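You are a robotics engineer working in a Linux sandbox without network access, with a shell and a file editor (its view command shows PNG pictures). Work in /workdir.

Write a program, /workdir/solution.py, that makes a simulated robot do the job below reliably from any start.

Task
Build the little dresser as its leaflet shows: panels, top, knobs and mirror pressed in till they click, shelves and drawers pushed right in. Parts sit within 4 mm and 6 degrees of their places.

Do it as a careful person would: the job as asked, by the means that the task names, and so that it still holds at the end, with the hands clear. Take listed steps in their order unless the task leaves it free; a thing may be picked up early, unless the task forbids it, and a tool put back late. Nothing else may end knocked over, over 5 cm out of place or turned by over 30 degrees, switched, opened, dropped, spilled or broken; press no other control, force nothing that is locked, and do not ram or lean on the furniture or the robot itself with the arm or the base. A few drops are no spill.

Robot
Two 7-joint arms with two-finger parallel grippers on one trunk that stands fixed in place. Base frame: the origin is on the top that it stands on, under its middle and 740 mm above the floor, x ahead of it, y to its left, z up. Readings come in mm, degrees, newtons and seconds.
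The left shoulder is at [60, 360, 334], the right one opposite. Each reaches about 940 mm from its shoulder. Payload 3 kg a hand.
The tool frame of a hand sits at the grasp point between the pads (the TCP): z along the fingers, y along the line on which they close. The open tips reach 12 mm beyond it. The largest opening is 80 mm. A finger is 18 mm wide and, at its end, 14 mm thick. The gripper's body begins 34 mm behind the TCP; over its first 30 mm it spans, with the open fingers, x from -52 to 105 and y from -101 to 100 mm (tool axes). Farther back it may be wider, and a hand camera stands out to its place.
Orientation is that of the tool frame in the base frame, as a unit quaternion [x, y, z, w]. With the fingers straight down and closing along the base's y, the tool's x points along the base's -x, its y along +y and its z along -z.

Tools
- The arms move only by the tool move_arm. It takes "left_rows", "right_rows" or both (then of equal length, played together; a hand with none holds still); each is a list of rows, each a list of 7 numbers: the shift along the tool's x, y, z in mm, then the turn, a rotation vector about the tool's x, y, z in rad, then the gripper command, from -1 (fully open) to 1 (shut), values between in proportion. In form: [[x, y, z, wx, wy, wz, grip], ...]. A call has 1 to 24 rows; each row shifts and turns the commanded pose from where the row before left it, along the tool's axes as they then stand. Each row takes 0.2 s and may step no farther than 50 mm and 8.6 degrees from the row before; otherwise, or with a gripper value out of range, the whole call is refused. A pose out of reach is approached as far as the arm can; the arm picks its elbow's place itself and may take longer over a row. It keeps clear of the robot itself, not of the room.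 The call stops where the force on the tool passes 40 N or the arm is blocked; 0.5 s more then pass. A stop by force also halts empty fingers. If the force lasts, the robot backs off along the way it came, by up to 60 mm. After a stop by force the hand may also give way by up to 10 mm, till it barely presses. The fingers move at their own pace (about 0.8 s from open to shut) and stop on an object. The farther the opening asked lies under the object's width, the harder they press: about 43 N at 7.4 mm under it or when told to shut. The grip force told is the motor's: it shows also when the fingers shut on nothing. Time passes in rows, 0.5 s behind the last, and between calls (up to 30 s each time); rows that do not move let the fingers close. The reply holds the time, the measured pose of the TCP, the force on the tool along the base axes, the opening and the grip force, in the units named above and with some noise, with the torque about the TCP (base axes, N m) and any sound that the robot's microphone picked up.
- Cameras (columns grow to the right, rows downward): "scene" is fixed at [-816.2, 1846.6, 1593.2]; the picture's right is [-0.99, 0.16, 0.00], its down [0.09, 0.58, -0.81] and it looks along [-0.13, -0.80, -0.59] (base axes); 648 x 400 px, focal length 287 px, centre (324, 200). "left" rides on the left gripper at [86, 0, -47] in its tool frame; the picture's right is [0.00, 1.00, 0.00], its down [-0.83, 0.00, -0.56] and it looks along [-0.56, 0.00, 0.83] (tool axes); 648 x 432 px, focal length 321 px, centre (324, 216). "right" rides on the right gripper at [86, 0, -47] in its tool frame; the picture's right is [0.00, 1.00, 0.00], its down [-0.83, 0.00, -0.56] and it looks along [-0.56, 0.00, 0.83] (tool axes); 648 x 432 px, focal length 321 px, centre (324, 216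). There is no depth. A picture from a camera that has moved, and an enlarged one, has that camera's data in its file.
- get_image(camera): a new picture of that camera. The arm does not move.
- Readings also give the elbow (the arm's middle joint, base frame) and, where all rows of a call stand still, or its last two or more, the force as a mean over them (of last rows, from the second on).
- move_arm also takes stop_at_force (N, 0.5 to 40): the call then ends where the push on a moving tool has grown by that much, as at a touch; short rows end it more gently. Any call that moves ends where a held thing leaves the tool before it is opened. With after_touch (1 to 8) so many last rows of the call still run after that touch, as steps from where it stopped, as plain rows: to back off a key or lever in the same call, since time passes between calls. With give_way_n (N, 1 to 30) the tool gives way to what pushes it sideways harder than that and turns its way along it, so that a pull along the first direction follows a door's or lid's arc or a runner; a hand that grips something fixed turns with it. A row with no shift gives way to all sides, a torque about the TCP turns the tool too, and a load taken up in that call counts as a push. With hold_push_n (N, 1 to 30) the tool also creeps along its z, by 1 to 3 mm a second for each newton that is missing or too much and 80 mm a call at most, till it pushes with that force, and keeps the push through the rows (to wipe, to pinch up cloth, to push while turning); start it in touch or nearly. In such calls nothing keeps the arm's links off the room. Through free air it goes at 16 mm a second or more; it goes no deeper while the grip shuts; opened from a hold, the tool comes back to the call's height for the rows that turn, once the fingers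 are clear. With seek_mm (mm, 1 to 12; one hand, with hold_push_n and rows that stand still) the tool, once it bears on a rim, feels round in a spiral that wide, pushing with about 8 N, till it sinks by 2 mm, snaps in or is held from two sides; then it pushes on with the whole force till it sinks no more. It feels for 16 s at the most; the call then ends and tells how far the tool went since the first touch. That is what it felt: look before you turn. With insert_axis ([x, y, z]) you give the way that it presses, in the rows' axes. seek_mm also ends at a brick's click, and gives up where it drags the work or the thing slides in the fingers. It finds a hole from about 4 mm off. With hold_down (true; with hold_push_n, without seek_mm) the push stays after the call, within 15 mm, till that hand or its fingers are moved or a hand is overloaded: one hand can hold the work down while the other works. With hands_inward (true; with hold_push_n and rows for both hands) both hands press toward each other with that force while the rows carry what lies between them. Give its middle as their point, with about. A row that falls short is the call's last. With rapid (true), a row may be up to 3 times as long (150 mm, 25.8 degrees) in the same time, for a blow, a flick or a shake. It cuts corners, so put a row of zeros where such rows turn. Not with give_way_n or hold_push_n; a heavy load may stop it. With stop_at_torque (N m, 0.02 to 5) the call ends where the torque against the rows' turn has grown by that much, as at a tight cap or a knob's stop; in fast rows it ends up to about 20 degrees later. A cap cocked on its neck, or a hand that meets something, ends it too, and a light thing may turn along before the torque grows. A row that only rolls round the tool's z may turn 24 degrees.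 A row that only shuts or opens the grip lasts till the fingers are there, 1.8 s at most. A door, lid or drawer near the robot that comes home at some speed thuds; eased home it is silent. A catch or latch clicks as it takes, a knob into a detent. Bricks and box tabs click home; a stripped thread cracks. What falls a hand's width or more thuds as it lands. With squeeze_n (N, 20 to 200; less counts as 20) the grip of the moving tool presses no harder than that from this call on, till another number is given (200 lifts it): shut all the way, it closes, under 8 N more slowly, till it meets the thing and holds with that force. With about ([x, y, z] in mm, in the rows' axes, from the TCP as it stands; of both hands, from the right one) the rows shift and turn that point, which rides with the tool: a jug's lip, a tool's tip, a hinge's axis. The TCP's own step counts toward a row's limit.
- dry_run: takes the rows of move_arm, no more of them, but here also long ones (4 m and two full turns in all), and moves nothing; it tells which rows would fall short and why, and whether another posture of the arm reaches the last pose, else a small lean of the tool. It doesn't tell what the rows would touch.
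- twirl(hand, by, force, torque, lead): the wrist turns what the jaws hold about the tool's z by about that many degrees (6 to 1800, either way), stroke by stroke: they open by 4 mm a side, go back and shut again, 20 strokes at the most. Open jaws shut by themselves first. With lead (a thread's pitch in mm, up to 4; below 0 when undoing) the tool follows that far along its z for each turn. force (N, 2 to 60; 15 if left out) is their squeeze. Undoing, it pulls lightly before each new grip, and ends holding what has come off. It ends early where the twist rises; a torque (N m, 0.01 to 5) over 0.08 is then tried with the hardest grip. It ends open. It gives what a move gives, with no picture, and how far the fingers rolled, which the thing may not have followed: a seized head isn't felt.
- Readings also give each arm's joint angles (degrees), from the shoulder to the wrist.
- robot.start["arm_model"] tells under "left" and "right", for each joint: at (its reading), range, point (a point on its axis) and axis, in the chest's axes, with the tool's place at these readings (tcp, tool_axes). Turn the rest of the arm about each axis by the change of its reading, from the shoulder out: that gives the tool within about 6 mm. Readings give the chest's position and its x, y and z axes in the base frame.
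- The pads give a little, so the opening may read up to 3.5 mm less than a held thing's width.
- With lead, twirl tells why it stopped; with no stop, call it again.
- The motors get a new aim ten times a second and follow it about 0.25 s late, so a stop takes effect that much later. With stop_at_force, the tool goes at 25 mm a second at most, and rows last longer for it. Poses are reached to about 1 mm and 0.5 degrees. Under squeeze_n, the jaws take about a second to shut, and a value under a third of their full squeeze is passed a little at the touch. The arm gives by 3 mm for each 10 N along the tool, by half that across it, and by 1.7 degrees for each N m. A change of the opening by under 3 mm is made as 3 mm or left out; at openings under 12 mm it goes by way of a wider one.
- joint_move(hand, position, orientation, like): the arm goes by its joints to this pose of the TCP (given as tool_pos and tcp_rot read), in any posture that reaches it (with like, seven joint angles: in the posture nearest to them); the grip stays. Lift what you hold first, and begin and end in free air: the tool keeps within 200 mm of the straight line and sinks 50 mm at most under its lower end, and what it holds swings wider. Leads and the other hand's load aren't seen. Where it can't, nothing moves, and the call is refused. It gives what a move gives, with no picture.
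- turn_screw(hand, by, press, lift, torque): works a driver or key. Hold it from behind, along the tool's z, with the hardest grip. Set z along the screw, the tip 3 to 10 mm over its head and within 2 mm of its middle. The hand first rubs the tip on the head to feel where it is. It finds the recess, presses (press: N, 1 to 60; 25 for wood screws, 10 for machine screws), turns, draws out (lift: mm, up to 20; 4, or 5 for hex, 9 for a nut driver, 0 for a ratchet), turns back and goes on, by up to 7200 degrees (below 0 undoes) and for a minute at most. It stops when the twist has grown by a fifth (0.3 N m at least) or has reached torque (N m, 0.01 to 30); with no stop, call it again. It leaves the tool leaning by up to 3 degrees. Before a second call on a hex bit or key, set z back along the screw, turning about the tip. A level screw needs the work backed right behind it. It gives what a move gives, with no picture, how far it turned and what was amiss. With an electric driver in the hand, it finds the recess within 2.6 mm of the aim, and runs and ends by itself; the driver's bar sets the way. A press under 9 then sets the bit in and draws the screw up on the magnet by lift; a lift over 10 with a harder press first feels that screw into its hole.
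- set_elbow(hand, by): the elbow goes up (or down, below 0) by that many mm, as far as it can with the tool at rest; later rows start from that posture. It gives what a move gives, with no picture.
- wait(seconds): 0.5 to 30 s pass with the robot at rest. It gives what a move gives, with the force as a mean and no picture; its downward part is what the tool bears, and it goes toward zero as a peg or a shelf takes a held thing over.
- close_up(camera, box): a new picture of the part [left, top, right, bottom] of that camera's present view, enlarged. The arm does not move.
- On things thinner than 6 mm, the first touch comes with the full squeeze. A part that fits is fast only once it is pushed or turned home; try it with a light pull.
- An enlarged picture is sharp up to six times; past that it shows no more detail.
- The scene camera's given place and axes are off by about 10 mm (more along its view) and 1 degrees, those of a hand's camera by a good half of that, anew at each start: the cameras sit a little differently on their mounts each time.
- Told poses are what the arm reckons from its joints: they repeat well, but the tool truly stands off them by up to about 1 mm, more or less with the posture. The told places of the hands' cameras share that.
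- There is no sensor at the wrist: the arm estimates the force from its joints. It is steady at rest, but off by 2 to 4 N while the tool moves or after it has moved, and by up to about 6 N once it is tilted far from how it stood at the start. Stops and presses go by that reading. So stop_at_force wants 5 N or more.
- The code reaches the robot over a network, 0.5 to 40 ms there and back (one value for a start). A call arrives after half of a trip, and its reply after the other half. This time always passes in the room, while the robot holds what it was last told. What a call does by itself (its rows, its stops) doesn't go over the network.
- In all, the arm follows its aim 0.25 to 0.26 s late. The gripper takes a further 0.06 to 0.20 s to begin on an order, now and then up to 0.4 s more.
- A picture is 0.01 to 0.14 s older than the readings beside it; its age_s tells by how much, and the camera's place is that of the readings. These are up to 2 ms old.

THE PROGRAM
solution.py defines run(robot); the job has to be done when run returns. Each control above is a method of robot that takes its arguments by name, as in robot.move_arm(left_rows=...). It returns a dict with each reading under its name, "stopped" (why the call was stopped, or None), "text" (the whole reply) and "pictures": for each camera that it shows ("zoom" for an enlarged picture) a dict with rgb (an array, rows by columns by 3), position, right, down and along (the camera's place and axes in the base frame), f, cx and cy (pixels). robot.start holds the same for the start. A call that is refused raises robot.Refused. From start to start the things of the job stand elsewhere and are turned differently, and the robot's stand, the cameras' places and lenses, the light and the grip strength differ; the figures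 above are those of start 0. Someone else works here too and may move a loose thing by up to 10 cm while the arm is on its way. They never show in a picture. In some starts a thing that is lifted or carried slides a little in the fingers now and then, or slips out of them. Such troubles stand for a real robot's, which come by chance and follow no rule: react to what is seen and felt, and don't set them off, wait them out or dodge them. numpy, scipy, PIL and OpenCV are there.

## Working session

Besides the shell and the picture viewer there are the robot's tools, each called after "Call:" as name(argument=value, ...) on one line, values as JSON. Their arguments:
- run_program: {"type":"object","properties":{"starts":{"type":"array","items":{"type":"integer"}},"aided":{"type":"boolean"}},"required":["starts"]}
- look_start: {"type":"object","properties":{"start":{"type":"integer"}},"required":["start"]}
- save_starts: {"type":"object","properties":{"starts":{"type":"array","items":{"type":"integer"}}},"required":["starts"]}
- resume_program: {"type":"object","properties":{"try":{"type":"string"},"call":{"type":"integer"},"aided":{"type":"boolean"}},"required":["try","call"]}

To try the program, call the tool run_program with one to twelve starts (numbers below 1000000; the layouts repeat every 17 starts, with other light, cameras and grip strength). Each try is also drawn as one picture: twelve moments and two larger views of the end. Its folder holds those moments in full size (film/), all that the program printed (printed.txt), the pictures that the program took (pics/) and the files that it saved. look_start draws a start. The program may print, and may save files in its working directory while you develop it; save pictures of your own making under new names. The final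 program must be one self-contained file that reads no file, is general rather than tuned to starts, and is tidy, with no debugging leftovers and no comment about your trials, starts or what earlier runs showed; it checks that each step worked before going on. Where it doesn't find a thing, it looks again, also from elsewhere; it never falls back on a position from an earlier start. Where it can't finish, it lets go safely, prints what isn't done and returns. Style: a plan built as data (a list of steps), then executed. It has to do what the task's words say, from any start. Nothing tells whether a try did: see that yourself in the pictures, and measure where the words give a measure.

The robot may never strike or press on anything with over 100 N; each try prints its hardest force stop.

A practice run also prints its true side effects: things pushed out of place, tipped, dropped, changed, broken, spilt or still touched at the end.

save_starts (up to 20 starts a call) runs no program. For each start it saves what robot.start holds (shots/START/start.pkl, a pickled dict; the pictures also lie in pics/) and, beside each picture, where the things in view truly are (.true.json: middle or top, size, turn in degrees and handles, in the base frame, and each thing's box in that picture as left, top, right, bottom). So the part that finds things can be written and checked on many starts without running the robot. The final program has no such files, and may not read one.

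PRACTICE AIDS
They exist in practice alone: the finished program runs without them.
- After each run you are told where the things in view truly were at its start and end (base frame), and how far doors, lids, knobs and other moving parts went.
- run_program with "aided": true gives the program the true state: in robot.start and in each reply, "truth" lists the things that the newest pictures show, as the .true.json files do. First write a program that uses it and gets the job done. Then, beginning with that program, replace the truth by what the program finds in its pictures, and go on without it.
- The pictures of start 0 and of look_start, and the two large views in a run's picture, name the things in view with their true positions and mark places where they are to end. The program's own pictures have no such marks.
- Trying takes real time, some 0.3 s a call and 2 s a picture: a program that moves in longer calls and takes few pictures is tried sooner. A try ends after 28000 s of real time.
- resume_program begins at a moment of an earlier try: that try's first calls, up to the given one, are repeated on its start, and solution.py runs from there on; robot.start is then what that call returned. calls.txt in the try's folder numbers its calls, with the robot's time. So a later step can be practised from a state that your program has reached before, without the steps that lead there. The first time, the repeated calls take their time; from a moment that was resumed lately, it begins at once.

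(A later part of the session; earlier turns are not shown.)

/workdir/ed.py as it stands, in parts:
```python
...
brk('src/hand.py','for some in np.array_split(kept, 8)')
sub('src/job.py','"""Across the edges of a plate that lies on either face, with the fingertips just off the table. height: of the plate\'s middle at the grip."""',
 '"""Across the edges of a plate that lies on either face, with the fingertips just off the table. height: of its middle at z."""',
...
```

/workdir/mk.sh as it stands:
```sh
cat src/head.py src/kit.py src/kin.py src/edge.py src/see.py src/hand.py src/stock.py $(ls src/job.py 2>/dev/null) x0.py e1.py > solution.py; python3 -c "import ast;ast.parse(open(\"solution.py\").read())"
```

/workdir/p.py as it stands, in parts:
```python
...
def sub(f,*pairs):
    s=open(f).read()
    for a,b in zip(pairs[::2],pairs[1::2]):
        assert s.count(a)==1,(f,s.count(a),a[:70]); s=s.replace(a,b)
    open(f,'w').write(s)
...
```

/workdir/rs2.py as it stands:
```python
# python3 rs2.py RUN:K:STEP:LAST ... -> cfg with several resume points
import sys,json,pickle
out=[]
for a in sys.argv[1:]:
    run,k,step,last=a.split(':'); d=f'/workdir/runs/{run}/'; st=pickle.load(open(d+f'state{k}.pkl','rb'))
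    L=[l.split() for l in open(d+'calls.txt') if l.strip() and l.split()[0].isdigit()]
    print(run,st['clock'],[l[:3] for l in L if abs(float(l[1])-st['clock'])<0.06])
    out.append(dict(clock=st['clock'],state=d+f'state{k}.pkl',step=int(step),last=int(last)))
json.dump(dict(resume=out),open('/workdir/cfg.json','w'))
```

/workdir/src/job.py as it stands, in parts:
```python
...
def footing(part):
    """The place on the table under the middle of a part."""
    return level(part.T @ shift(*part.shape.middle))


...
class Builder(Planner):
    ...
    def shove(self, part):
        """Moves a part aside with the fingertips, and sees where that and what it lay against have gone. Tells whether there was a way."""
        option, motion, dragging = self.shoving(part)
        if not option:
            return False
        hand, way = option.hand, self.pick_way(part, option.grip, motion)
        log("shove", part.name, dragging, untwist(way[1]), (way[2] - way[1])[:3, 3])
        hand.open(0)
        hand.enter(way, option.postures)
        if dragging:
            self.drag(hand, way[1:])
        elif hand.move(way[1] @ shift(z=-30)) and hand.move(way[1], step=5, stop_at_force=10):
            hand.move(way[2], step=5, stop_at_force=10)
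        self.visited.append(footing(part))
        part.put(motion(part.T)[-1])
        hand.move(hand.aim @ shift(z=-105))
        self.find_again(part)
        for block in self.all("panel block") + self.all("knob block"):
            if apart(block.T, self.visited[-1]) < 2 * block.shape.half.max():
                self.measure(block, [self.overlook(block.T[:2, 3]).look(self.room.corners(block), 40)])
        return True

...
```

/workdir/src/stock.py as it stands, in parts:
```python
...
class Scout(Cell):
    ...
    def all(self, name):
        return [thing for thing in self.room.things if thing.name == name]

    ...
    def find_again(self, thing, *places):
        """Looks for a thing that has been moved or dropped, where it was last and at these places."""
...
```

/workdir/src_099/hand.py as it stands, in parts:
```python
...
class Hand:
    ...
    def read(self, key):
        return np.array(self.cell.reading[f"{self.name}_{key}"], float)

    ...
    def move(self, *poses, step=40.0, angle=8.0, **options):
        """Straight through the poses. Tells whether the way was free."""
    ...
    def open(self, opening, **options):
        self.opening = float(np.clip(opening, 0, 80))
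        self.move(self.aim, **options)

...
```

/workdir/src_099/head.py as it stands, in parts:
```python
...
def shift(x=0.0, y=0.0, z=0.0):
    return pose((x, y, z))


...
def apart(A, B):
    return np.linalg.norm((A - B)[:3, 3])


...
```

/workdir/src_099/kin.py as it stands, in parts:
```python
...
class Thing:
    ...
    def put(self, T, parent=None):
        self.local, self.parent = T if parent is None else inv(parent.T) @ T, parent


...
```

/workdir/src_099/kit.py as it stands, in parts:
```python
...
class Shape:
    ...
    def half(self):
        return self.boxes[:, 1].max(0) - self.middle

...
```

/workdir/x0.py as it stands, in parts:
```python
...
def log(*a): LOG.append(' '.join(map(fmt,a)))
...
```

View /workdir/pics/m1.png

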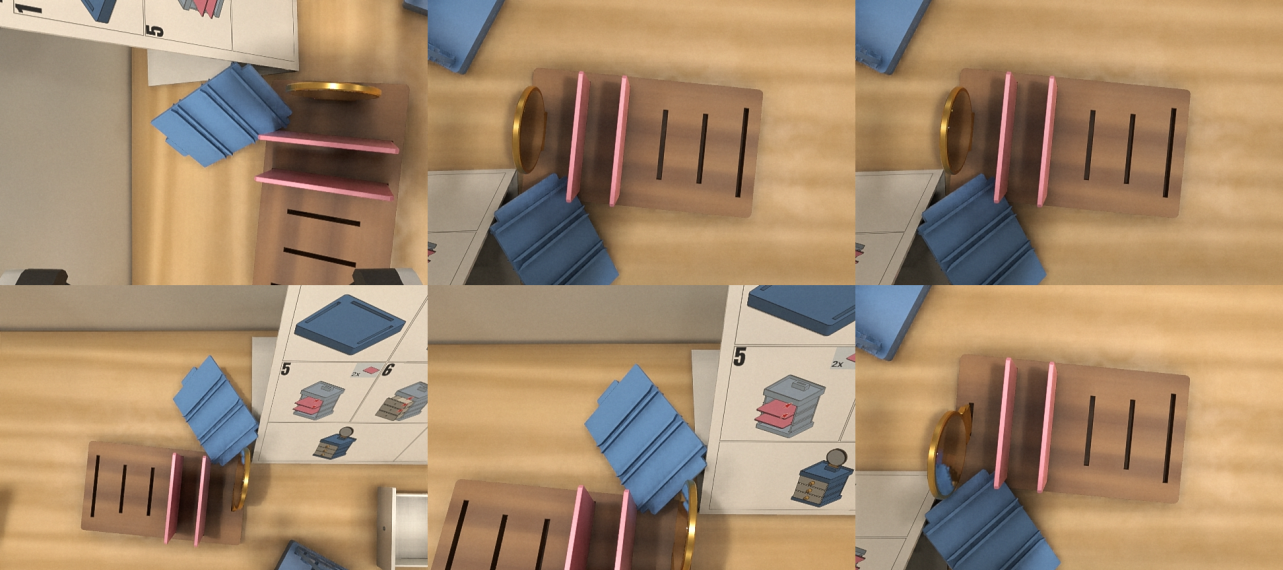

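```bash
cd /workdir && cat > e2.py <<'EOF'
from p import *
sub('src/job.py','''        self.visited.append(footing(part))
        part.put(motion(part.T)[-1])
        hand.move(hand.aim @ shift(z=-105))
        self.find_again(part)
        for block in self.all("panel block") + self.all("knob block"):
            if apart(block.T, self.visited[-1]) < 2 * block.shape.half.max():
''','''        start = footing(part)
        part.put(motion(part.T)[-1])
        self.visited += [start, footing(part)]
        hand.move(hand.aim @ shift(z=-105))
        self.find_again(part)
        for block in self.all("panel block") + self.all("knob block"):
            if apart(block.T, start) < 2 * block.shape.half.max():
''')
EOF
grep -n "visited" src/*.py | cut -c1-170
```

```text
src/job.py:170:        self.grips, self.failures, self.homes, self.visited, self.latest, self.origin = {}, [], {}, [], None, None
src/job.py:304:                + 10 * futile + sum(3 * (away(T) < 80) for T in self.visited)
src/job.py:445:                    and all(apart(shift(*way) @ here, T) > 45 for T in self.visited):
src/job.py:489:        effort = lambda place: apart(place, footing(part)) + 100 * sum(apart(place, T) < 25 for T in self.visited)
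src/job.py:635:            self.visited.append(spot.T)
src/job.py:670:        self.visited.append(footing(part))
src/job.py:675:            if apart(block.T, self.visited[-1]) < 2 * block.shape.half.max():
src/job.py:723:        self.visited.append(place)
```

```bash
cd /workdir && python3 e2.py && python3 rs2.py 100_start191:3:3:99 && sh mk.sh
```

```text
100_start191 485.3 [['328', '485.3', 's'], ['329', '485.3', 's']]
```

Call:
resume_program(try="100_start191", call=329)

```text
start 191: the program ran to its end; ended at 627 s after 68 calls; force stops 0; side effects: none; picture: runs/102_start191/film.png
truly, at the start (base frame, mm): dresser plinth middle [341.0, 462.0, 9.0], turned 151.0 degrees; slide-in shelf middle [497.0, 671.0, 49.0], turned -8.0 degrees; slide-in shelf middle [492.0, 630.0, 49.0], turned -8.0 degrees; little drawer middle [236.0, 303.0, 19.0], turned 180.0 degrees; little drawer middle [444.0, 301.0, 19.0], turned 179.0 degrees; little drawer middle [284.0, 149.0, 19.0], turned -179.0 degrees; back panel middle [514.0, 793.0, 80.0], turned -8.0 degrees; side panel middle [508.0, 752.0, 80.0], turned -98.0 degrees; side panel middle [503.0, 712.0, 80.0], turned -98.0 degrees; dresser top middle [182.0, 661.0, 14.0], turned -104.0 degrees; drawer knob middle [512.0, 86.0, 8.0], turned 35.0 degrees; round mirror middle [486.0, 590.0, 57.0], turned -8.0 degrees; bearing ball middle [10.0, 870.0, 16.0], turned 90.0 degrees; brush cup middle [80.0, 907.0, 23.0], turned -90.0 degrees; brush cup middle [155.0, 907.0, 23.0], turned -90.0 degrees; dresser leaflet middle [627.0, 328.0, 133.0], turned -88.0 degrees
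truly, at the end (base frame, mm): dresser plinth middle [341.0, 463.0, 9.0], turned 152.0 degrees; slide-in shelf middle [495.0, 649.0, 49.0], turned -6.0 degrees; slide-in shelf middle [491.0, 610.0, 49.0], turned -6.0 degrees; little drawer middle [236.0, 303.0, 19.0], turned 180.0 degrees; little drawer middle [444.0, 301.0, 19.0], turned 179.0 degrees; little drawer middle [284.0, 149.0, 19.0], turned -179.0 degrees; back panel middle [320.0, 424.0, 79.0], turned 152.0 degrees; side panel middle [603.0, 590.0, 44.0], turned -77.0 degrees; side panel middle [395.0, 438.0, 79.0], turned 152.0 degrees; dresser top middle [182.0, 661.0, 14.0], turned -104.0 degrees; round mirror middle [487.0, 567.0, 57.0], turned -5.0 degrees
press the right side in: the side is not where it was
press the right side in: no grip gets the side to its place
press the right side in: no grip gets the side to its place
press the right side in: no grip gets the side to its place
press the right side in: no grip gets the side to its place
press the right side in: no grip gets the side to its place
FAILED 3
```

```bash
cd /workdir && cp src_099/job.py /tmp/j99.py && cat > e2.py <<'EOF'
from p import *
sub('src/job.py','''        start = footing(part)
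        part.put(motion(part.T)[-1])
        self.visited += [start, footing(part)]
        hand.move(hand.aim @ shift(z=-105))
        self.find_again(part)
        for block in self.all("panel block") + self.all("knob block"):
            if apart(block.T, start) < 2 * block.shape.half.max():
''','''        self.visited.append(footing(part))
        part.put(motion(part.T)[-1])
        hand.move(hand.aim @ shift(z=-105))
        self.find_again(part)
        for block in self.all("panel block") + self.all("knob block"):
            if apart(block.T, self.visited[-1]) < 2 * block.shape.half.max():
''')
EOF
python3 e2.py; diff -r src src_099; echo '{"last":99}' > cfg.json; sh mk.sh
```

```text
diff -r src/job.py src_099/job.py
176a177,185
>     @contextmanager
>     def supposing(self, part, T, parent=None):
>         was = part.local, part.parent
>         part.put(T, parent)
>         try:
>             yield
>         finally:
>             part.local, part.parent = was
> 
diff -r src/stock.py src_099/stock.py
91,99d90
<     @contextmanager
<     def supposing(self, part, T, parent=None):
<         was = part.local, part.parent
<         part.put(T, parent)
<         try:
<             yield
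<         finally:
<             part.local, part.parent = was
< 
270c261
<             raise Missing(self.absentee(thing, search) or thing)
---
>             raise Missing(thing)
274,282d264
< 
<     def absentee(self, block, search):
<         """The part that has left the panel block, if a search finds that block well enough without it."""
<         for part in [part for part in self.room.things if part.parent is block and block.name == "panel block"]:
<             with self.supposing(part, shift(z=-500)):
<                 fit = search(9)
<             if fit.score > 0.62:
<                 block.put(fit.T)
<                 return part
```

Call:
run_program(starts=[198,199,200,201,202,203,204,205,206,207,208,209])

```text
start 198: the program ran to its end; ended at 1179 s after 977 calls; force stops 0; side effects: none; picture: runs/103_start198/film.png
truly, at the start (base frame, mm): dresser plinth middle [425.0, 92.0, 9.0], turned 173.0 degrees; slide-in shelf middle [492.0, 293.0, 49.0], turned 10.0 degrees; slide-in shelf middle [499.0, 253.0, 49.0], turned 10.0 degrees; little drawer middle [166.0, 7.0, 19.0], turned -178.0 degrees; little drawer middle [441.0, -81.0, 19.0], turned 173.0 degrees; little drawer middle [184.0, -165.0, 19.0], turned -152.0 degrees; back panel middle [470.0, 414.0, 80.0], turned 10.0 degrees; side panel middle [477.0, 374.0, 80.0], turned -80.0 degrees; side panel middle [484.0, 334.0, 80.0], turned -80.0 degrees; dresser top middle [209.0, 195.0, 14.0], turned -72.0 degrees; drawer knob middle [388.0, -298.0, 8.0], turned -7.0 degrees; drawer knob middle [423.0, -196.0, 8.0], turned 106.0 degrees; drawer knob middle [455.0, -269.0, 8.0], turned 76.0 degrees; round mirror middle [506.0, 213.0, 57.0], turned 10.0 degrees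; dresser leaflet middle [644.0, -65.0, 133.0], turned -90.0 degrees; panel block middle [488.0, 314.0, 10.0], turned -80.0 degrees
truly, at the end (base frame, mm): dresser plinth middle [418.0, 80.0, 9.0], turned 89.0 degrees; little drawer middle [426.0, 81.0, 121.0], turned 89.0 degrees; little drawer middle [425.0, 80.0, 37.0], turned 89.0 degrees; little drawer middle [425.0, 81.0, 79.0], turned 89.0 degrees; back panel middle [374.0, 80.0, 79.0], turned -91.0 degrees; side panel middle [422.0, 139.0, 79.0], turned 89.0 degrees; side panel middle [420.0, 21.0, 79.0], turned -91.0 degrees; dresser top middle [418.0, 80.0, 154.0], turned 89.0 degrees; drawer knob middle [474.0, 80.0, 121.0], turned 89.0 degrees; drawer knob middle [473.0, 80.0, 37.0], turned -91.0 degrees; drawer knob middle [473.0, 80.0, 79.0], turned -91.0 degrees; round mirror middle [394.0, 80.0, 206.0], turned -91.0 degrees

start 199: the program ran to its end; ended at 1295 s after 1065 calls; force stops 0; side effects: none; picture: runs/103_start199/film.png
truly, at the start (base frame, mm): dresser plinth middle [308.0, 28.0, 9.0], turned -176.0 degrees; slide-in shelf middle [561.0, 279.0, 49.0], turned 10.0 degrees; slide-in shelf middle [568.0, 238.0, 49.0], turned 10.0 degrees; little drawer middle [444.0, -106.0, 19.0], turned 180.0 degrees; little drawer middle [221.0, -247.0, 19.0], turned -165.0 degrees; back panel middle [541.0, 400.0, 80.0], turned 10.0 degrees; side panel middle [548.0, 360.0, 80.0], turned -80.0 degrees; side panel middle [554.0, 319.0, 80.0], turned -80.0 degrees; dresser top middle [289.0, 281.0, 14.0], turned 31.0 degrees; drawer knob middle [486.0, -313.0, 8.0], turned -3.0 degrees; round mirror middle [575.0, 198.0, 57.0], turned 10.0 degrees; dresser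 leaflet middle [631.0, -103.0, 133.0], turned -89.0 degrees; panel block middle [558.0, 299.0, 10.0], turned -80.0 degrees; knob block middle [424.0, -223.0, 9.0], turned -87.0 degrees; dish divider middle [265.0, 495.0, 35.0], turned -180.0 degrees; dish divider middle [265.0, 535.0, 35.0], turned -180.0 degrees
truly, at the end (base frame, mm): dresser plinth middle [358.0, 99.0, 9.0], turned 91.0 degrees; little drawer middle [366.0, 99.0, 37.0], turned 91.0 degrees; little drawer middle [366.0, 99.0, 79.0], turned 91.0 degrees; little drawer middle [366.0, 100.0, 121.0], turned 91.0 degrees; back panel middle [314.0, 98.0, 79.0], turned -89.0 degrees; side panel middle [360.0, 158.0, 79.0], turned 91.0 degrees; side panel middle [362.0, 40.0, 79.0], turned 91.0 degrees; dresser top middle [358.0, 99.0, 154.0], turned 91.0 degrees; drawer knob middle [413.0, 100.0, 37.0], turned 91.0 degrees; drawer knob middle [413.0, 100.0, 79.0], turned -89.0 degrees; drawer knob middle [413.0, 100.0, 121.0], turned 91.0 degrees; round mirror middle [334.0, 98.0, 206.0], turned 91.0 degrees
push drawer 3 in: the drawer has slid in the fingers
press knob 3 in: the knob is not where it was

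start 200: the program ran to its end; ended at 1325 s after 1098 calls; force stops 0; side effects: none; picture: runs/103_start200/film.png
truly, at the start (base frame, mm): dresser plinth middle [427.0, 76.0, 9.0], turned -165.0 degrees; slide-in shelf middle [403.0, 280.0, 49.0], turned -14.0 degrees; slide-in shelf middle [394.0, 240.0, 49.0], turned -14.0 degrees; little drawer middle [250.0, -77.0, 19.0], turned 153.0 degrees; little drawer middle [421.0, -67.0, 19.0], turned 173.0 degrees; little drawer middle [181.0, -214.0, 19.0], turned -179.0 degrees; back panel middle [432.0, 399.0, 80.0], turned -14.0 degrees; side panel middle [423.0, 359.0, 80.0], turned -104.0 degrees; side panel middle [413.0, 319.0, 80.0], turned -104.0 degrees; dresser top middle [164.0, 99.0, 14.0], turned 44.0 degrees; drawer knob middle [513.0, -268.0, 8.0], turned -162.0 degrees; round mirror middle [384.0, 200.0, 57.0], turned -14.0 degrees; dresser leaflet middle [644.0, -65.0, 133.0], turned -90.0 degrees; panel block middle [408.0, 299.0, 10.0], turned -104.0 degrees; knob block middle [423.0, -221.0, 9.0], turned -88.0 degrees; dish divider middle [265.0, 495.0, 35.0], turned -180.0 degrees
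truly, at the end (base frame, mm): dresser plinth middle [431.0, 82.0, 9.0], turned 90.0 degrees; little drawer middle [438.0, 81.0, 79.0], turned 90.0 degrees; little drawer middle [439.0, 82.0, 37.0], turned 90.0 degrees; little drawer middle [438.0, 81.0, 121.0], turned 90.0 degrees; back panel middle [387.0, 81.0, 79.0], turned -90.0 degrees; side panel middle [433.0, 141.0, 79.0], turned 90.0 degrees; side panel middle [434.0, 23.0, 79.0], turned -90.0 degrees; dresser top middle [431.0, 82.0, 154.0], turned 90.0 degrees; drawer knob middle [486.0, 81.0, 79.0], turned -90.0 degrees; drawer knob middle [486.0, 82.0, 121.0], turned 92.0 degrees; drawer knob middle [487.0, 82.0, 37.0], turned -90.0 degrees; round mirror middle [407.0, 81.0, 206.0], turned -90.0 degrees
press knob 3 in: the knob is not where it was

start 201: the program ran to its end; ended at 1411 s after 1146 calls; force stops 0; side effects: none; picture: runs/103_start201/film.png
truly, at the start (base frame, mm): dresser plinth middle [397.0, 52.0, 9.0], turned 29.0 degrees; slide-in shelf middle [413.0, 264.0, 49.0], turned 0.0 degrees; slide-in shelf middle [413.0, 223.0, 49.0], turned 0.0 degrees; little drawer middle [214.0, -21.0, 19.0], turned -168.0 degrees; little drawer middle [436.0, -129.0, 19.0], turned -169.0 degrees; little drawer middle [262.0, -183.0, 19.0], turned 176.0 degrees; back panel middle [412.0, 387.0, 80.0], turned 0.0 degrees; side panel middle [412.0, 346.0, 80.0], turned -90.0 degrees; side panel middle [412.0, 305.0, 80.0], turned -90.0 degrees; dresser top middle [128.0, 184.0, 14.0], turned -25.0 degrees; drawer knob middle [487.0, -214.0, 8.0], turned 93.0 degrees; drawer knob middle [521.0, -315.0, 8.0], turned -98.0 degrees; round mirror middle [413.0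, 182.0, 57.0], turned 0.0 degrees; dresser leaflet middle [640.0, -5.0, 133.0], turned -89.0 degrees; knob block middle [444.0, -241.0, 9.0], turned -101.0 degrees; panel block middle [412.0, 285.0, 10.0], turned -90.0 degrees
truly, at the end (base frame, mm): dresser plinth middle [400.0, 41.0, 9.0], turned -30.0 degrees; slide-in shelf middle [399.0, 38.0, 58.0], turned -30.0 degrees; little drawer middle [395.0, 33.0, 121.0], turned -30.0 degrees; little drawer middle [394.0, 33.0, 79.0], turned -30.0 degrees; little drawer middle [396.0, 34.0, 37.0], turned -30.0 degrees; side panel middle [450.0, 8.0, 79.0], turned 150.0 degrees; side panel middle [347.0, 68.0, 79.0], turned -30.0 degrees; dresser top middle [400.0, 41.0, 154.0], turned -30.0 degrees; drawer knob middle [370.0, -9.0, 79.0], turned 150.0 degrees; drawer knob middle [371.0, -8.0, 121.0], turned 150.0 degrees; drawer knob middle [372.0, -7.0, 37.0], turned -30.0 degrees; round mirror middle [412.0, 61.0, 206.0], turned 150.0 degrees
push drawer 2 in: something keeps the fingers from the drawer
push drawer 2 in: the drawer is not where it was
stand the dresser up: the plinth has shifted
press the mirror in: no grip gets the mirror to its place

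start 202: the program ran to its end; ended at 1362 s after 1095 calls; force stops 0; side effects: none; picture: runs/103_start202/film.png
truly, at the start (base frame, mm): dresser plinth middle [283.0, 78.0, 9.0], turned -69.0 degrees; slide-in shelf middle [555.0, 281.0, 49.0], turned 16.0 degrees; slide-in shelf middle [566.0, 241.0, 49.0], turned 16.0 degrees; little drawer middle [190.0, -70.0, 19.0], turned -176.0 degrees; little drawer middle [383.0, -80.0, 19.0], turned -171.0 degrees; little drawer middle [240.0, -213.0, 19.0], turned -173.0 degrees; back panel middle [522.0, 399.0, 80.0], turned 16.0 degrees; side panel middle [533.0, 359.0, 80.0], turned -74.0 degrees; side panel middle [544.0, 320.0, 80.0], turned -74.0 degrees; dresser top middle [336.0, 258.0, 14.0], turned 11.0 degrees; round mirror middle [577.0, 202.0, 57.0], turned 16.0 degrees; dresser leaflet middle [624.0, -64.0, 133.0], turned -89.0 degrees; knob block middle [420.0, -227.0, 9.0], turned -94.0 degrees; panel block middle [550.0, 300.0, 10.0], turned -74.0 degrees; dish divider middle [265.0, 495.0, 35.0], turned -180.0 degrees; dish divider middle [265.0, 535.0, 35.0], turned -180.0 degrees
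truly, at the end (base frame, mm): dresser plinth middle [345.0, 99.0, 9.0], turned 92.0 degrees; little drawer middle [353.0, 99.0, 121.0], turned 92.0 degrees; little drawer middle [353.0, 100.0, 37.0], turned 92.0 degrees; little drawer middle [353.0, 100.0, 79.0], turned 92.0 degrees; back panel middle [301.0, 97.0, 79.0], turned 92.0 degrees; side panel middle [350.0, 40.0, 79.0], turned 92.0 degrees; dresser top middle [345.0, 99.0, 154.0], turned 92.0 degrees; drawer knob middle [400.0, 102.0, 79.0], turned -88.0 degrees; drawer knob middle [401.0, 101.0, 121.0], turned -88.0 degrees; drawer knob middle [400.0, 102.0, 37.0], turned -88.0 degrees; round mirror middle [321.0, 98.0, 206.0], turned 93.0 degrees
push drawer 1 in: the left arm was stopped on its way
push drawer 1 in: the drawer is not where it was
push drawer 3 in: the drawer is not where it was
stand the dresser up: the plinth has shifted

start 203: the program ran to its end; ended at 1497 s after 1186 calls; force stops 0; side effects: none; picture: runs/103_start203/film.png
truly, at the start (base frame, mm): dresser plinth middle [398.0, 364.0, 9.0], turned 48.0 degrees; slide-in shelf middle [520.0, 578.0, 49.0], turned 9.0 degrees; slide-in shelf middle [527.0, 538.0, 49.0], turned 9.0 degrees; little drawer middle [196.0, 232.0, 19.0], turned -145.0 degrees; little drawer middle [354.0, 188.0, 19.0], turned 177.0 degrees; back panel middle [500.0, 700.0, 80.0], turned 9.0 degrees; side panel middle [507.0, 659.0, 80.0], turned -81.0 degrees; side panel middle [513.0, 619.0, 80.0], turned -81.0 degrees; dresser top middle [219.0, 574.0, 14.0], turned -9.0 degrees; drawer knob middle [481.0, 5.0, 8.0], turned -87.0 degrees; round mirror middle [534.0, 498.0, 57.0], turned 9.0 degrees; dresser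 leaflet middle [627.0, 229.0, 133.0], turned -87.0 degrees; panel block middle [517.0, 599.0, 10.0], turned -81.0 degrees; knob block middle [420.0, 60.0, 9.0], turned -90.0 degrees; white corner tray middle [469.0, -140.0, 15.0], turned -90.0 degrees; dish divider middle [265.0, 795.0, 35.0], turned -180.0 degrees
truly, at the end (base frame, mm): dresser plinth middle [380.0, 498.0, 9.0], turned -165.0 degrees; little drawer middle [379.0, 505.0, 79.0], turned -165.0 degrees; little drawer middle [378.0, 505.0, 121.0], turned -165.0 degrees; little drawer middle [378.0, 505.0, 37.0], turned -165.0 degrees; back panel middle [392.0, 455.0, 79.0], turned -165.0 degrees; side panel middle [323.0, 486.0, 79.0], turned 15.0 degrees; dresser top middle [380.0, 498.0, 154.0], turned -165.0 degrees; drawer knob middle [367.0, 552.0, 79.0], turned 15.0 degrees; drawer knob middle [366.0, 551.0, 37.0], turned -165.0 degrees; drawer knob middle [366.0, 551.0, 121.0], turned -165.0 degrees; round mirror middle [386.0, 475.0, 206.0], turned -165.0 degrees
press the top on: the left arm was stopped on its way
press the top on: the top is not where it was
stand the dresser where there is room: the left arm does not get there
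lay the dresser on its back: no hand can tip the dresser
push drawer 1 in: the left arm was stopped on its way
push drawer 1 in: the drawer is not where it was
push drawer 3 in: the left arm was stopped on its way
push drawer 3 in: the drawer is not where it was

start 204: the program ran to its end; ended at 1374 s after 1080 calls; force stops 0; side effects: none; picture: runs/103_start204/film.png
truly, at the start (base frame, mm): dresser plinth middle [429.0, 23.0, 9.0], turned 161.0 degrees; slide-in shelf middle [532.0, 281.0, 49.0], turned 1.0 degrees; slide-in shelf middle [533.0, 240.0, 49.0], turned 1.0 degrees; little drawer middle [414.0, -116.0, 19.0], turned -180.0 degrees; back panel middle [531.0, 404.0, 80.0], turned 1.0 degrees; side panel middle [531.0, 363.0, 80.0], turned -89.0 degrees; side panel middle [532.0, 322.0, 80.0], turned -89.0 degrees; dresser top middle [257.0, 295.0, 14.0], turned 28.0 degrees; drawer knob middle [505.0, -196.0, 8.0], turned -91.0 degrees; round mirror middle [534.0, 199.0, 57.0], turned 1.0 degrees; dresser leaflet middle [646.0, -58.0, 133.0], turned -90.0 degrees; panel block middle [532.0, 302.0, 10.0], turned -89.0 degrees; knob block middle [425.0, -219.0, 9.0], turned -72.0 degrees
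truly, at the end (base frame, mm): dresser plinth middle [435.0, 79.0, 9.0], turned 90.0 degrees; slide-in shelf middle [438.0, 80.0, 100.0], turned 91.0 degrees; slide-in shelf middle [438.0, 79.0, 58.0], turned 91.0 degrees; little drawer middle [443.0, 80.0, 37.0], turned 90.0 degrees; little drawer middle [443.0, 79.0, 121.0], turned 90.0 degrees; little drawer middle [443.0, 79.0, 79.0], turned 90.0 degrees; back panel middle [391.0, 79.0, 79.0], turned -89.0 degrees; side panel middle [438.0, 20.0, 79.0], turned -90.0 degrees; side panel middle [438.0, 138.0, 79.0], turned 90.0 degrees; dresser top middle [435.0, 79.0, 154.0], turned 90.0 degrees; drawer knob middle [490.0, 79.0, 79.0], turned 90.0 degrees; drawer knob middle [490.0, 80.0, 37.0], turned -90.0 degrees; drawer knob middle [490.0, 79.0, 121.0], turned 90.0 degrees; round mirror middle [411.0, 79.0, 206.0], turned -89.0 degrees
press knob 1 in: the knob is not where it was
press knob 3 in: the knob has shifted
press knob 3 in: no grip gets the knob to its place
press knob 3 in: the knob is not where it was
press knob 3 in: no grip gets the knob to its place
press knob 3 in: no grip gets the knob to its place

start 205: the program ran to its end; ended at 1042 s after 877 calls; force stops 0; side effects: none; picture: runs/103_start205/film.png
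truly, at the start (base frame, mm): dresser plinth middle [408.0, 27.0, 9.0], turned -28.0 degrees; slide-in shelf middle [530.0, 276.0, 49.0], turned -13.0 degrees; slide-in shelf middle [520.0, 236.0, 49.0], turned -13.0 degrees; little drawer middle [226.0, -44.0, 19.0], turned 151.0 degrees; little drawer middle [420.0, -149.0, 19.0], turned 171.0 degrees; little drawer middle [216.0, -211.0, 19.0], turned 163.0 degrees; back panel middle [558.0, 395.0, 80.0], turned -13.0 degrees; side panel middle [549.0, 356.0, 80.0], turned -103.0 degrees; side panel middle [539.0, 316.0, 80.0], turned -103.0 degrees; dresser top middle [362.0, 309.0, 14.0], turned 87.0 degrees; drawer knob middle [523.0, -260.0, 8.0], turned 110.0 degrees; round mirror middle [511.0, 196.0, 57.0], turned -13.0 degrees; dresser leaflet middle [644.0, -65.0, 133.0], turned -90.0 degrees; panel block middle [535.0, 296.0, 10.0], turned -103.0 degrees; knob block middle [427.0, -241.0, 9.0], turned -89.0 degrees; dish divider middle [265.0, 495.0, 35.0], turned -180.0 degrees
truly, at the end (base frame, mm): dresser plinth middle [421.0, 81.0, 9.0], turned 89.0 degrees; little drawer middle [430.0, 81.0, 121.0], turned 89.0 degrees; little drawer middle [429.0, 82.0, 79.0], turned 89.0 degrees; little drawer middle [429.0, 81.0, 37.0], turned 89.0 degrees; back panel middle [377.0, 82.0, 79.0], turned 89.0 degrees; side panel middle [424.0, 22.0, 79.0], turned -90.0 degrees; side panel middle [425.0, 140.0, 79.0], turned -91.0 degrees; dresser top middle [421.0, 81.0, 154.0], turned 89.0 degrees; drawer knob middle [477.0, 81.0, 37.0], turned -91.0 degrees; drawer knob middle [477.0, 81.0, 79.0], turned -91.0 degrees; drawer knob middle [478.0, 80.0, 121.0], turned -91.0 degrees; round mirror middle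 [397.0, 82.0, 206.0], turned -91.0 degrees

start 206: the program ran to its end; ended at 2345 s after 1719 calls; force stops 0; side effects: none; picture: runs/103_start206/film.png
truly, at the start (base frame, mm): dresser plinth middle [301.0, 79.0, 9.0], turned 1.0 degrees; slide-in shelf middle [512.0, 288.0, 49.0], turned 19.0 degrees; slide-in shelf middle [526.0, 249.0, 49.0], turned 19.0 degrees; little drawer middle [268.0, -94.0, 19.0], turned 154.0 degrees; little drawer middle [430.0, -75.0, 19.0], turned 177.0 degrees; little drawer middle [237.0, -247.0, 19.0], turned 170.0 degrees; back panel middle [472.0, 404.0, 80.0], turned 19.0 degrees; side panel middle [485.0, 365.0, 80.0], turned -71.0 degrees; side panel middle [499.0, 327.0, 80.0], turned -71.0 degrees; dresser top middle [302.0, 274.0, 14.0], turned 79.0 degrees; round mirror middle [539.0, 211.0, 57.0], turned 19.0 degrees; dresser leaflet middle [620.0, -88.0, 133.0], turned -91.0 degrees; panel block middle [505.0, 307.0, 10.0], turned -71.0 degrees; dish divider middle [265.0, 495.0, 35.0], turned -180.0 degrees; dish divider middle [265.0, 535.0, 35.0], turned -180.0 degrees; dish divider middle [265.0, 575.0, 35.0], turned -180.0 degrees
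truly, at the end (base frame, mm): dresser plinth middle [378.0, 120.0, 9.0], turned 89.0 degrees; little drawer middle [385.0, 119.0, 121.0], turned 89.0 degrees; little drawer middle [385.0, 120.0, 37.0], turned 89.0 degrees; little drawer middle [385.0, 120.0, 79.0], turned 89.0 degrees; back panel middle [334.0, 120.0, 79.0], turned -91.0 degrees; side panel middle [381.0, 179.0, 79.0], turned -91.0 degrees; side panel middle [380.0, 61.0, 79.0], turned -91.0 degrees; dresser top middle [378.0, 120.0, 154.0], turned 89.0 degrees; drawer knob middle [433.0, 120.0, 79.0], turned 89.0 degrees; drawer knob middle [433.0, 120.0, 37.0], turned -91.0 degrees; drawer knob middle [433.0, 119.0, 121.0], turned -91.0 degrees; round mirror middle [354.0, 120.0, 206.0], turned -91.0 degrees
press the right side in: the left hand did not get where it should
press the right side in: the side is not where it was
press the right side in: no grip gets the side to its place
press the right side in: the side is not where it was
press the right side in: the left arm was stopped on its way
press the right side in: the side is not where it was
press the right side in: the side is not where it was
press the right side in: the side is not where it was
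press the right side in: the side is not where it was
press the right side in: the side is not between the fingers
press the right side in: the side has shifted
push drawer 1 in: the drawer has shifted
push drawer 1 in: the left hand did not get where it should
push drawer 1 in: the drawer is not where it was
push drawer 1 in: the drawer is not where it was
push drawer 2 in: the drawer is not between the fingers
push drawer 2 in: the drawer is not where it was
push drawer 3 in: no grip gets the drawer to its place
push drawer 3 in: no grip gets the drawer to its place
press knob 1 in: the knob block is not where it was
press knob 3 in: no grip gets the knob to its place

start 207: the program ran to its end; ended at 1231 s after 1000 calls; force stops 0; side effects: none; picture: runs/103_start207/film.png
truly, at the start (base frame, mm): dresser plinth middle [233.0, 89.0, 9.0], turned -98.0 degrees; slide-in shelf middle [446.0, 232.0, 49.0], turned -4.0 degrees; slide-in shelf middle [443.0, 191.0, 49.0], turned -4.0 degrees; little drawer middle [200.0, -77.0, 19.0], turned -175.0 degrees; little drawer middle [442.0, -45.0, 19.0], turned 166.0 degrees; little drawer middle [210.0, -226.0, 19.0], turned -152.0 degrees; back panel middle [455.0, 355.0, 80.0], turned -4.0 degrees; side panel middle [452.0, 314.0, 80.0], turned -94.0 degrees; side panel middle [449.0, 273.0, 80.0], turned -94.0 degrees; dresser top middle [278.0, 279.0, 14.0], turned -78.0 degrees; round mirror middle [440.0, 150.0, 57.0], turned -4.0 degrees; dresser leaflet middle [641.0, -51.0, 133.0], turned -89.0 degrees; panel block middle [447.0, 253.0, 10.0], turned -94.0 degrees; dish divider middle [265.0, 495.0, 35.0], turned -180.0 degrees; dish divider middle [265.0, 535.0, 35.0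], turned -180.0 degrees; dish divider middle [265.0, 575.0, 35.0], turned -180.0 degrees
truly, at the end (base frame, mm): dresser plinth middle [334.0, 63.0, 9.0], turned 74.0 degrees; slide-in shelf middle [337.0, 62.0, 58.0], turned -106.0 degrees; little drawer middle [341.0, 61.0, 121.0], turned 74.0 degrees; little drawer middle [342.0, 61.0, 79.0], turned 74.0 degrees; little drawer middle [341.0, 60.0, 37.0], turned 74.0 degrees; back panel middle [292.0, 75.0, 79.0], turned 74.0 degrees; side panel middle [353.0, 119.0, 79.0], turned 74.0 degrees; side panel middle [321.0, 5.0, 79.0], turned -105.0 degrees; dresser top middle [334.0, 63.0, 154.0], turned 74.0 degrees; drawer knob middle [387.0, 47.0, 37.0], turned -106.0 degrees; drawer knob middle [387.0, 48.0, 121.0], turned -106.0 degrees; drawer knob middle [388.0, 48.0, 79.0], turned 74.0 degrees; round mirror middle [311.0, 69.0, 206.0], turned 74.0 degrees
stand the dresser where there is room: there is no room to lay the dresser down
stand the dresser where there is room: there is no room to lay the dresser down

start 208: the program ran to its end; ended at 1332 s after 1072 calls; force stops 0; side effects: none; picture: runs/103_start208/film.png
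truly, at the start (base frame, mm): dresser plinth middle [341.0, 462.0, 9.0], turned 151.0 degrees; slide-in shelf middle [497.0, 671.0, 49.0], turned -8.0 degrees; slide-in shelf middle [492.0, 630.0, 49.0], turned -8.0 degrees; little drawer middle [236.0, 303.0, 19.0], turned 180.0 degrees; little drawer middle [444.0, 301.0, 19.0], turned 179.0 degrees; little drawer middle [284.0, 149.0, 19.0], turned -179.0 degrees; back panel middle [514.0, 793.0, 80.0], turned -8.0 degrees; side panel middle [508.0, 752.0, 80.0], turned -98.0 degrees; side panel middle [503.0, 712.0, 80.0], turned -98.0 degrees; dresser top middle [182.0, 661.0, 14.0], turned -104.0 degrees; drawer knob middle [512.0, 86.0, 8.0], turned 35.0 degrees; round mirror middle [486.0, 590.0, 57.0], turned -8.0 degrees; white corner tray middle [469.0, -40.0, 15.0], turned -90.0 degrees; bearing ball middle [10.0, 870.0, 16.0], turned 90.0 degrees; brush cup middle [80.0, 907.0, 23.0], turned -90.0 degrees; brush cup middle [155.0, 907.0, 23.0], turned -90.0 degrees
truly, at the end (base frame, mm): dresser plinth middle [149.0, 782.0, 9.0], turned -105.0 degrees; little drawer middle [142.0, 784.0, 79.0], turned -105.0 degrees; little drawer middle [140.0, 784.0, 121.0], turned -105.0 degrees; little drawer middle [142.0, 785.0, 37.0], turned -105.0 degrees; side panel middle [131.0, 726.0, 79.0], turned -105.0 degrees; side panel middle [161.0, 840.0, 79.0], turned -105.0 degrees; dresser top middle [149.0, 782.0, 154.0], turned -105.0 degrees; drawer knob middle [96.0, 797.0, 37.0], turned 75.0 degrees; drawer knob middle [95.0, 796.0, 79.0], turned 75.0 degrees; drawer knob middle [94.0, 797.0, 121.0], turned -105.0 degrees; round mirror middle [172.0, 776.0, 206.0], turned 76.0 degrees
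press knob 3 in: the knob is not between the fingers
press knob 3 in: the knob is not where it was

start 209: the program ran to its end; ended at 1532 s after 1239 calls; force stops 0; side effects: none; picture: runs/103_start209/film.png
truly, at the start (base frame, mm): dresser plinth middle [319.0, 146.0, 9.0], turned -29.0 degrees; slide-in shelf middle [460.0, 395.0, 49.0], turned 29.0 degrees; slide-in shelf middle [480.0, 359.0, 49.0], turned 29.0 degrees; little drawer middle [423.0, 1.0, 19.0], turned -176.0 degrees; little drawer middle [256.0, -136.0, 19.0], turned -179.0 degrees; back panel middle [401.0, 503.0, 80.0], turned 29.0 degrees; side panel middle [421.0, 467.0, 80.0], turned -61.0 degrees; side panel middle [440.0, 431.0, 80.0], turned -61.0 degrees; dresser top middle [233.0, 455.0, 14.0], turned 167.0 degrees; drawer knob middle [480.0, -130.0, 20.0], turned -90.0 degrees; round mirror middle [499.0, 323.0, 57.0], turned 29.0 degrees; dish divider middle [265.0, 595.0, 35.0], turned -180.0 degrees; dish divider middle [265.0, 635.0, 35.0], turned -180.0 degrees; dresser leaflet middle [622.0, 15.0, 133.0], turned -88.0 degrees; dish divider middle [265.0, 675.0, 35.0], turned -180.0 degrees; panel block middle [450.0, 413.0, 10.0], turned -61.0 degrees
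truly, at the end (base frame, mm): dresser plinth middle [359.0, 141.0, 9.0], turned 89.0 degrees; little drawer middle [367.0, 142.0, 121.0], turned 89.0 degrees; little drawer middle [367.0, 141.0, 37.0], turned 89.0 degrees; little drawer middle [367.0, 141.0, 79.0], turned 89.0 degrees; back panel middle [315.0, 142.0, 79.0], turned 89.0 degrees; side panel middle [364.0, 200.0, 79.0], turned -91.0 degrees; side panel middle [361.0, 82.0, 79.0], turned -91.0 degrees; dresser top middle [359.0, 141.0, 154.0], turned 89.0 degrees; drawer knob middle [415.0, 141.0, 121.0], turned -91.0 degrees; drawer knob middle [415.0, 140.0, 79.0], turned -91.0 degrees; drawer knob middle [415.0, 140.0, 37.0], turned 89.0 degrees; round mirror middle [335.0, 142.0, 206.0], turned -91.0 degrees
push drawer 1 in: no grip gets the drawer to its place
```

```bash
cd /workdir; cat cfg.json; for d in runs/103_start*; do echo "$d $(tail -n 1 $d/log.txt | cut -c1-80) | $(grep -c LOST $d/log.txt) lost | $(grep -c 'STOP' $d/log.txt) stops"; done; rm -rf src_103; cp -r src src_103; cat final.sh; cat lint.py | head -30
```

```text
{"last":99}
runs/103_start198 done 19 True clock 1179.30 cpu 0.41 | 0 lost | 0 stops
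runs/103_start199 done 19 True clock 1295.40 cpu 0.23 | 0 lost | 1 stops
runs/103_start200 done 19 True clock 1324.80 cpu 0.23 | 1 lost | 6 stops
runs/103_start201 done 19 True clock 1411.10 cpu 0.33 | 0 lost | 1 stops
runs/103_start202 done 19 True clock 1362.20 cpu 0.34 | 1 lost | 2 stops
runs/103_start203 done 19 True clock 1496.90 cpu 0.41 | 3 lost | 4 stops
runs/103_start204 done 19 True clock 1374.20 cpu 0.44 | 0 lost | 7 stops
runs/103_start205 done 19 True clock 1041.80 cpu 0.27 | 0 lost | 2 stops
runs/103_start206 done 19 True clock 2345.10 cpu 0.35 | 3 lost | 23 stops
runs/103_start207 done 19 True clock 1231.10 cpu 0.26 | 0 lost | 1 stops
runs/103_start208 done 19 True clock 1331.80 cpu 0.39 | 0 lost | 3 stops
runs/103_start209 done 19 True clock 1531.90 cpu 0.38 | 0 lost | 3 stops
# builds the final program from src/, without the log lines
cat src/head.py src/kit.py src/kin.py src/edge.py src/see.py src/hand.py src/stock.py src/job.py src/main.py | grep -v '^ *log(' > solution.py
python3 -c "import ast;ast.parse(open('solution.py').read())"; grep -n 'log(' solution.py | grep -v np.log; wc -l solution.py
import ast,re,collections
src=open('solution.py').read(); t=ast.parse(src)
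words=collections.Counter(re.findall(r'[A-Za-z_]\w*',re.sub(r'""".*?"""','',src,flags=re.S)))
for n in ast.walk(t):
    if isinstance(n,(ast.FunctionDef,ast.ClassDef)) and words[n.name]<2 and not n.name.startswith('__'): print('unused',n.name)
    if isinstance(n,ast.FunctionDef):
        st=collections.Counter(); ld=set()
        for m in ast.walk(n):
            if isinstance(m,ast.Name): (ld.add(m.id) if isinstance(m.ctx,ast.Load) else st.update([m.id]))
        for a in n.args.args: st.update([a.arg])
        u=[k for k in st if k not in ld and k not in('_','self')]
        if u: print('unused in',n.name,u)
for n in t.body:
    if isinstance(n,ast.Assign):
        for m in ast.walk(n.targets[0]):
            if isinstance(m,ast.Name) and words[m.id]<2: print('unused const',m.id)
at=collections.Counter(m.attr for m in ast.walk(t) if isinstance(m,ast.Attribute) and isinstance(m.ctx,ast.Load))
print('attrs never read',{m.attr for m in ast.walk(t) if isinstance(m,ast.Attribute) and isinstance(m.ctx,ast.Store) and not at[m.attr]})
L=src.split('\n'); print('long',[(i+1,len(l)) for i,l in enumerate(L) if len(l)>150], 'over 130:',sum(len(l)>130 for l in L))
for i,l in enumerate(L):
    if re.match(r'(def|class) ',l) and not (L[i-1]=='' and (L[i-2]=='' or L[i-2].startswith('#'))): print('spacing',i+1,l[:40])
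print([ (i+1) for i in range(len(L)-3) if L[i]==L[i+1]==L[i+2]==''])
```

```bash
cd /workdir && grep -l "def skimming" src_*/job.py | head; ls -d src_* | tr '\n' ' '; echo; cat > sk.py <<'EOF'
import glob,re
low=high=0; ev=[]
for f in sorted(glob.glob('runs/0[89]*_start*/log.txt')+glob.glob('runs/10*_start*/log.txt')):
    L=open(f).read().split('\n')
    for i,l in enumerate(L):
        if 'held thing left the tool' in l:
            c=next((m for m in L[i::-1] if m.startswith(('carry','==','shunt'))),'')
            z=re.findall(r'\[([^\]]*)\]',l)
            ev.append((f[5:-8],c.split()[1] if c else '', 'seat' if c.endswith('False') else 'table', z[1].split()[2] if len(z)>1 else '?'))
for e in ev:
    if e[2]=='table': print(e)
print(len(ev))
EOF
python3 sk.py | tail -50
```

```text
src_071/job.py
src_078/job.py
src_083/job.py
src_087/job.py
src_089/job.py
src_094/job.py
src_097/job.py
src_099/job.py
src_103/job.py
src_038 src_043 src_045 src_054 src_070 src_071 src_078 src_083 src_087 src_089 src_094 src_097 src_099 src_103 
('084_start102', 'drawer', 'table', '77.2')
('084_start94', 'knob', 'table', '?')
('090_start129', 'drawer', 'table', '?')
('090_start132', '15', 'table', '60.5')
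('090_start135', '6', 'table', '169.2')
('090_start135', 'knob', 'table', '58.0')
('094_start147', 'drawer', 'table', '112.2')
('095_start150', 'plinth', 'table', '180.1')
('095_start150', 'drawer', 'table', '?')
('095_start156', 'drawer', 'table', '?')
('095_start160', 'drawer', 'table', '98.4')
('095_start161', 'drawer', 'table', '?')
('098_start166', 'drawer', 'table', '70.0')
('098_start166', 'knob', 'table', '?')
('100_start187', 'knob', 'table', '?')
('100_start187', '15', 'table', '75.1')
('100_start188', 'knob', 'table', '29.4')
('103_start200', 'knob', 'table', '28.9')
('103_start202', 'drawer', 'table', '?')
51
```

```bash
cd /workdir && sh final.sh && python3 lint.py; awk 'length>140' solution.py | wc -l; grep -n -i -E "open\(\"|open\('|pickle|json|cfg|truth|imwrite|\.save|start [0-9]|trial[s ]|debug|TODO|import " solution.py; cp solution.py final_103.py
```

```text
2581 solution.py
unused run
attrs never read set()
long [] over 130: 97
[]
0
10:import itertools
11:from collections import namedtuple
12:from contextlib import contextmanager, suppress
13:from functools import partial
15:import cv2
16:import numpy as np
17:from scipy import ndimage
18:from scipy.optimize import least_squares
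19:from scipy.sparse.csgraph import dijkstra
20:from scipy.spatial.transform import Rotation as Rot
2510:        for trial in range(18):
2573:    builder, todo, repeats = Builder(robot), list(PLAN), 2
2574:    while todo and builder.attempt(todo[0]):
2575:        if todo.pop(0) is FILLING[-1] and builder.loose("drawer") and repeats:
2576:            todo[:0], repeats = FILLING, repeats - 1
2577:    if todo:
2579:        print("Not done:", "; ".join(step.words for step in todo))
```

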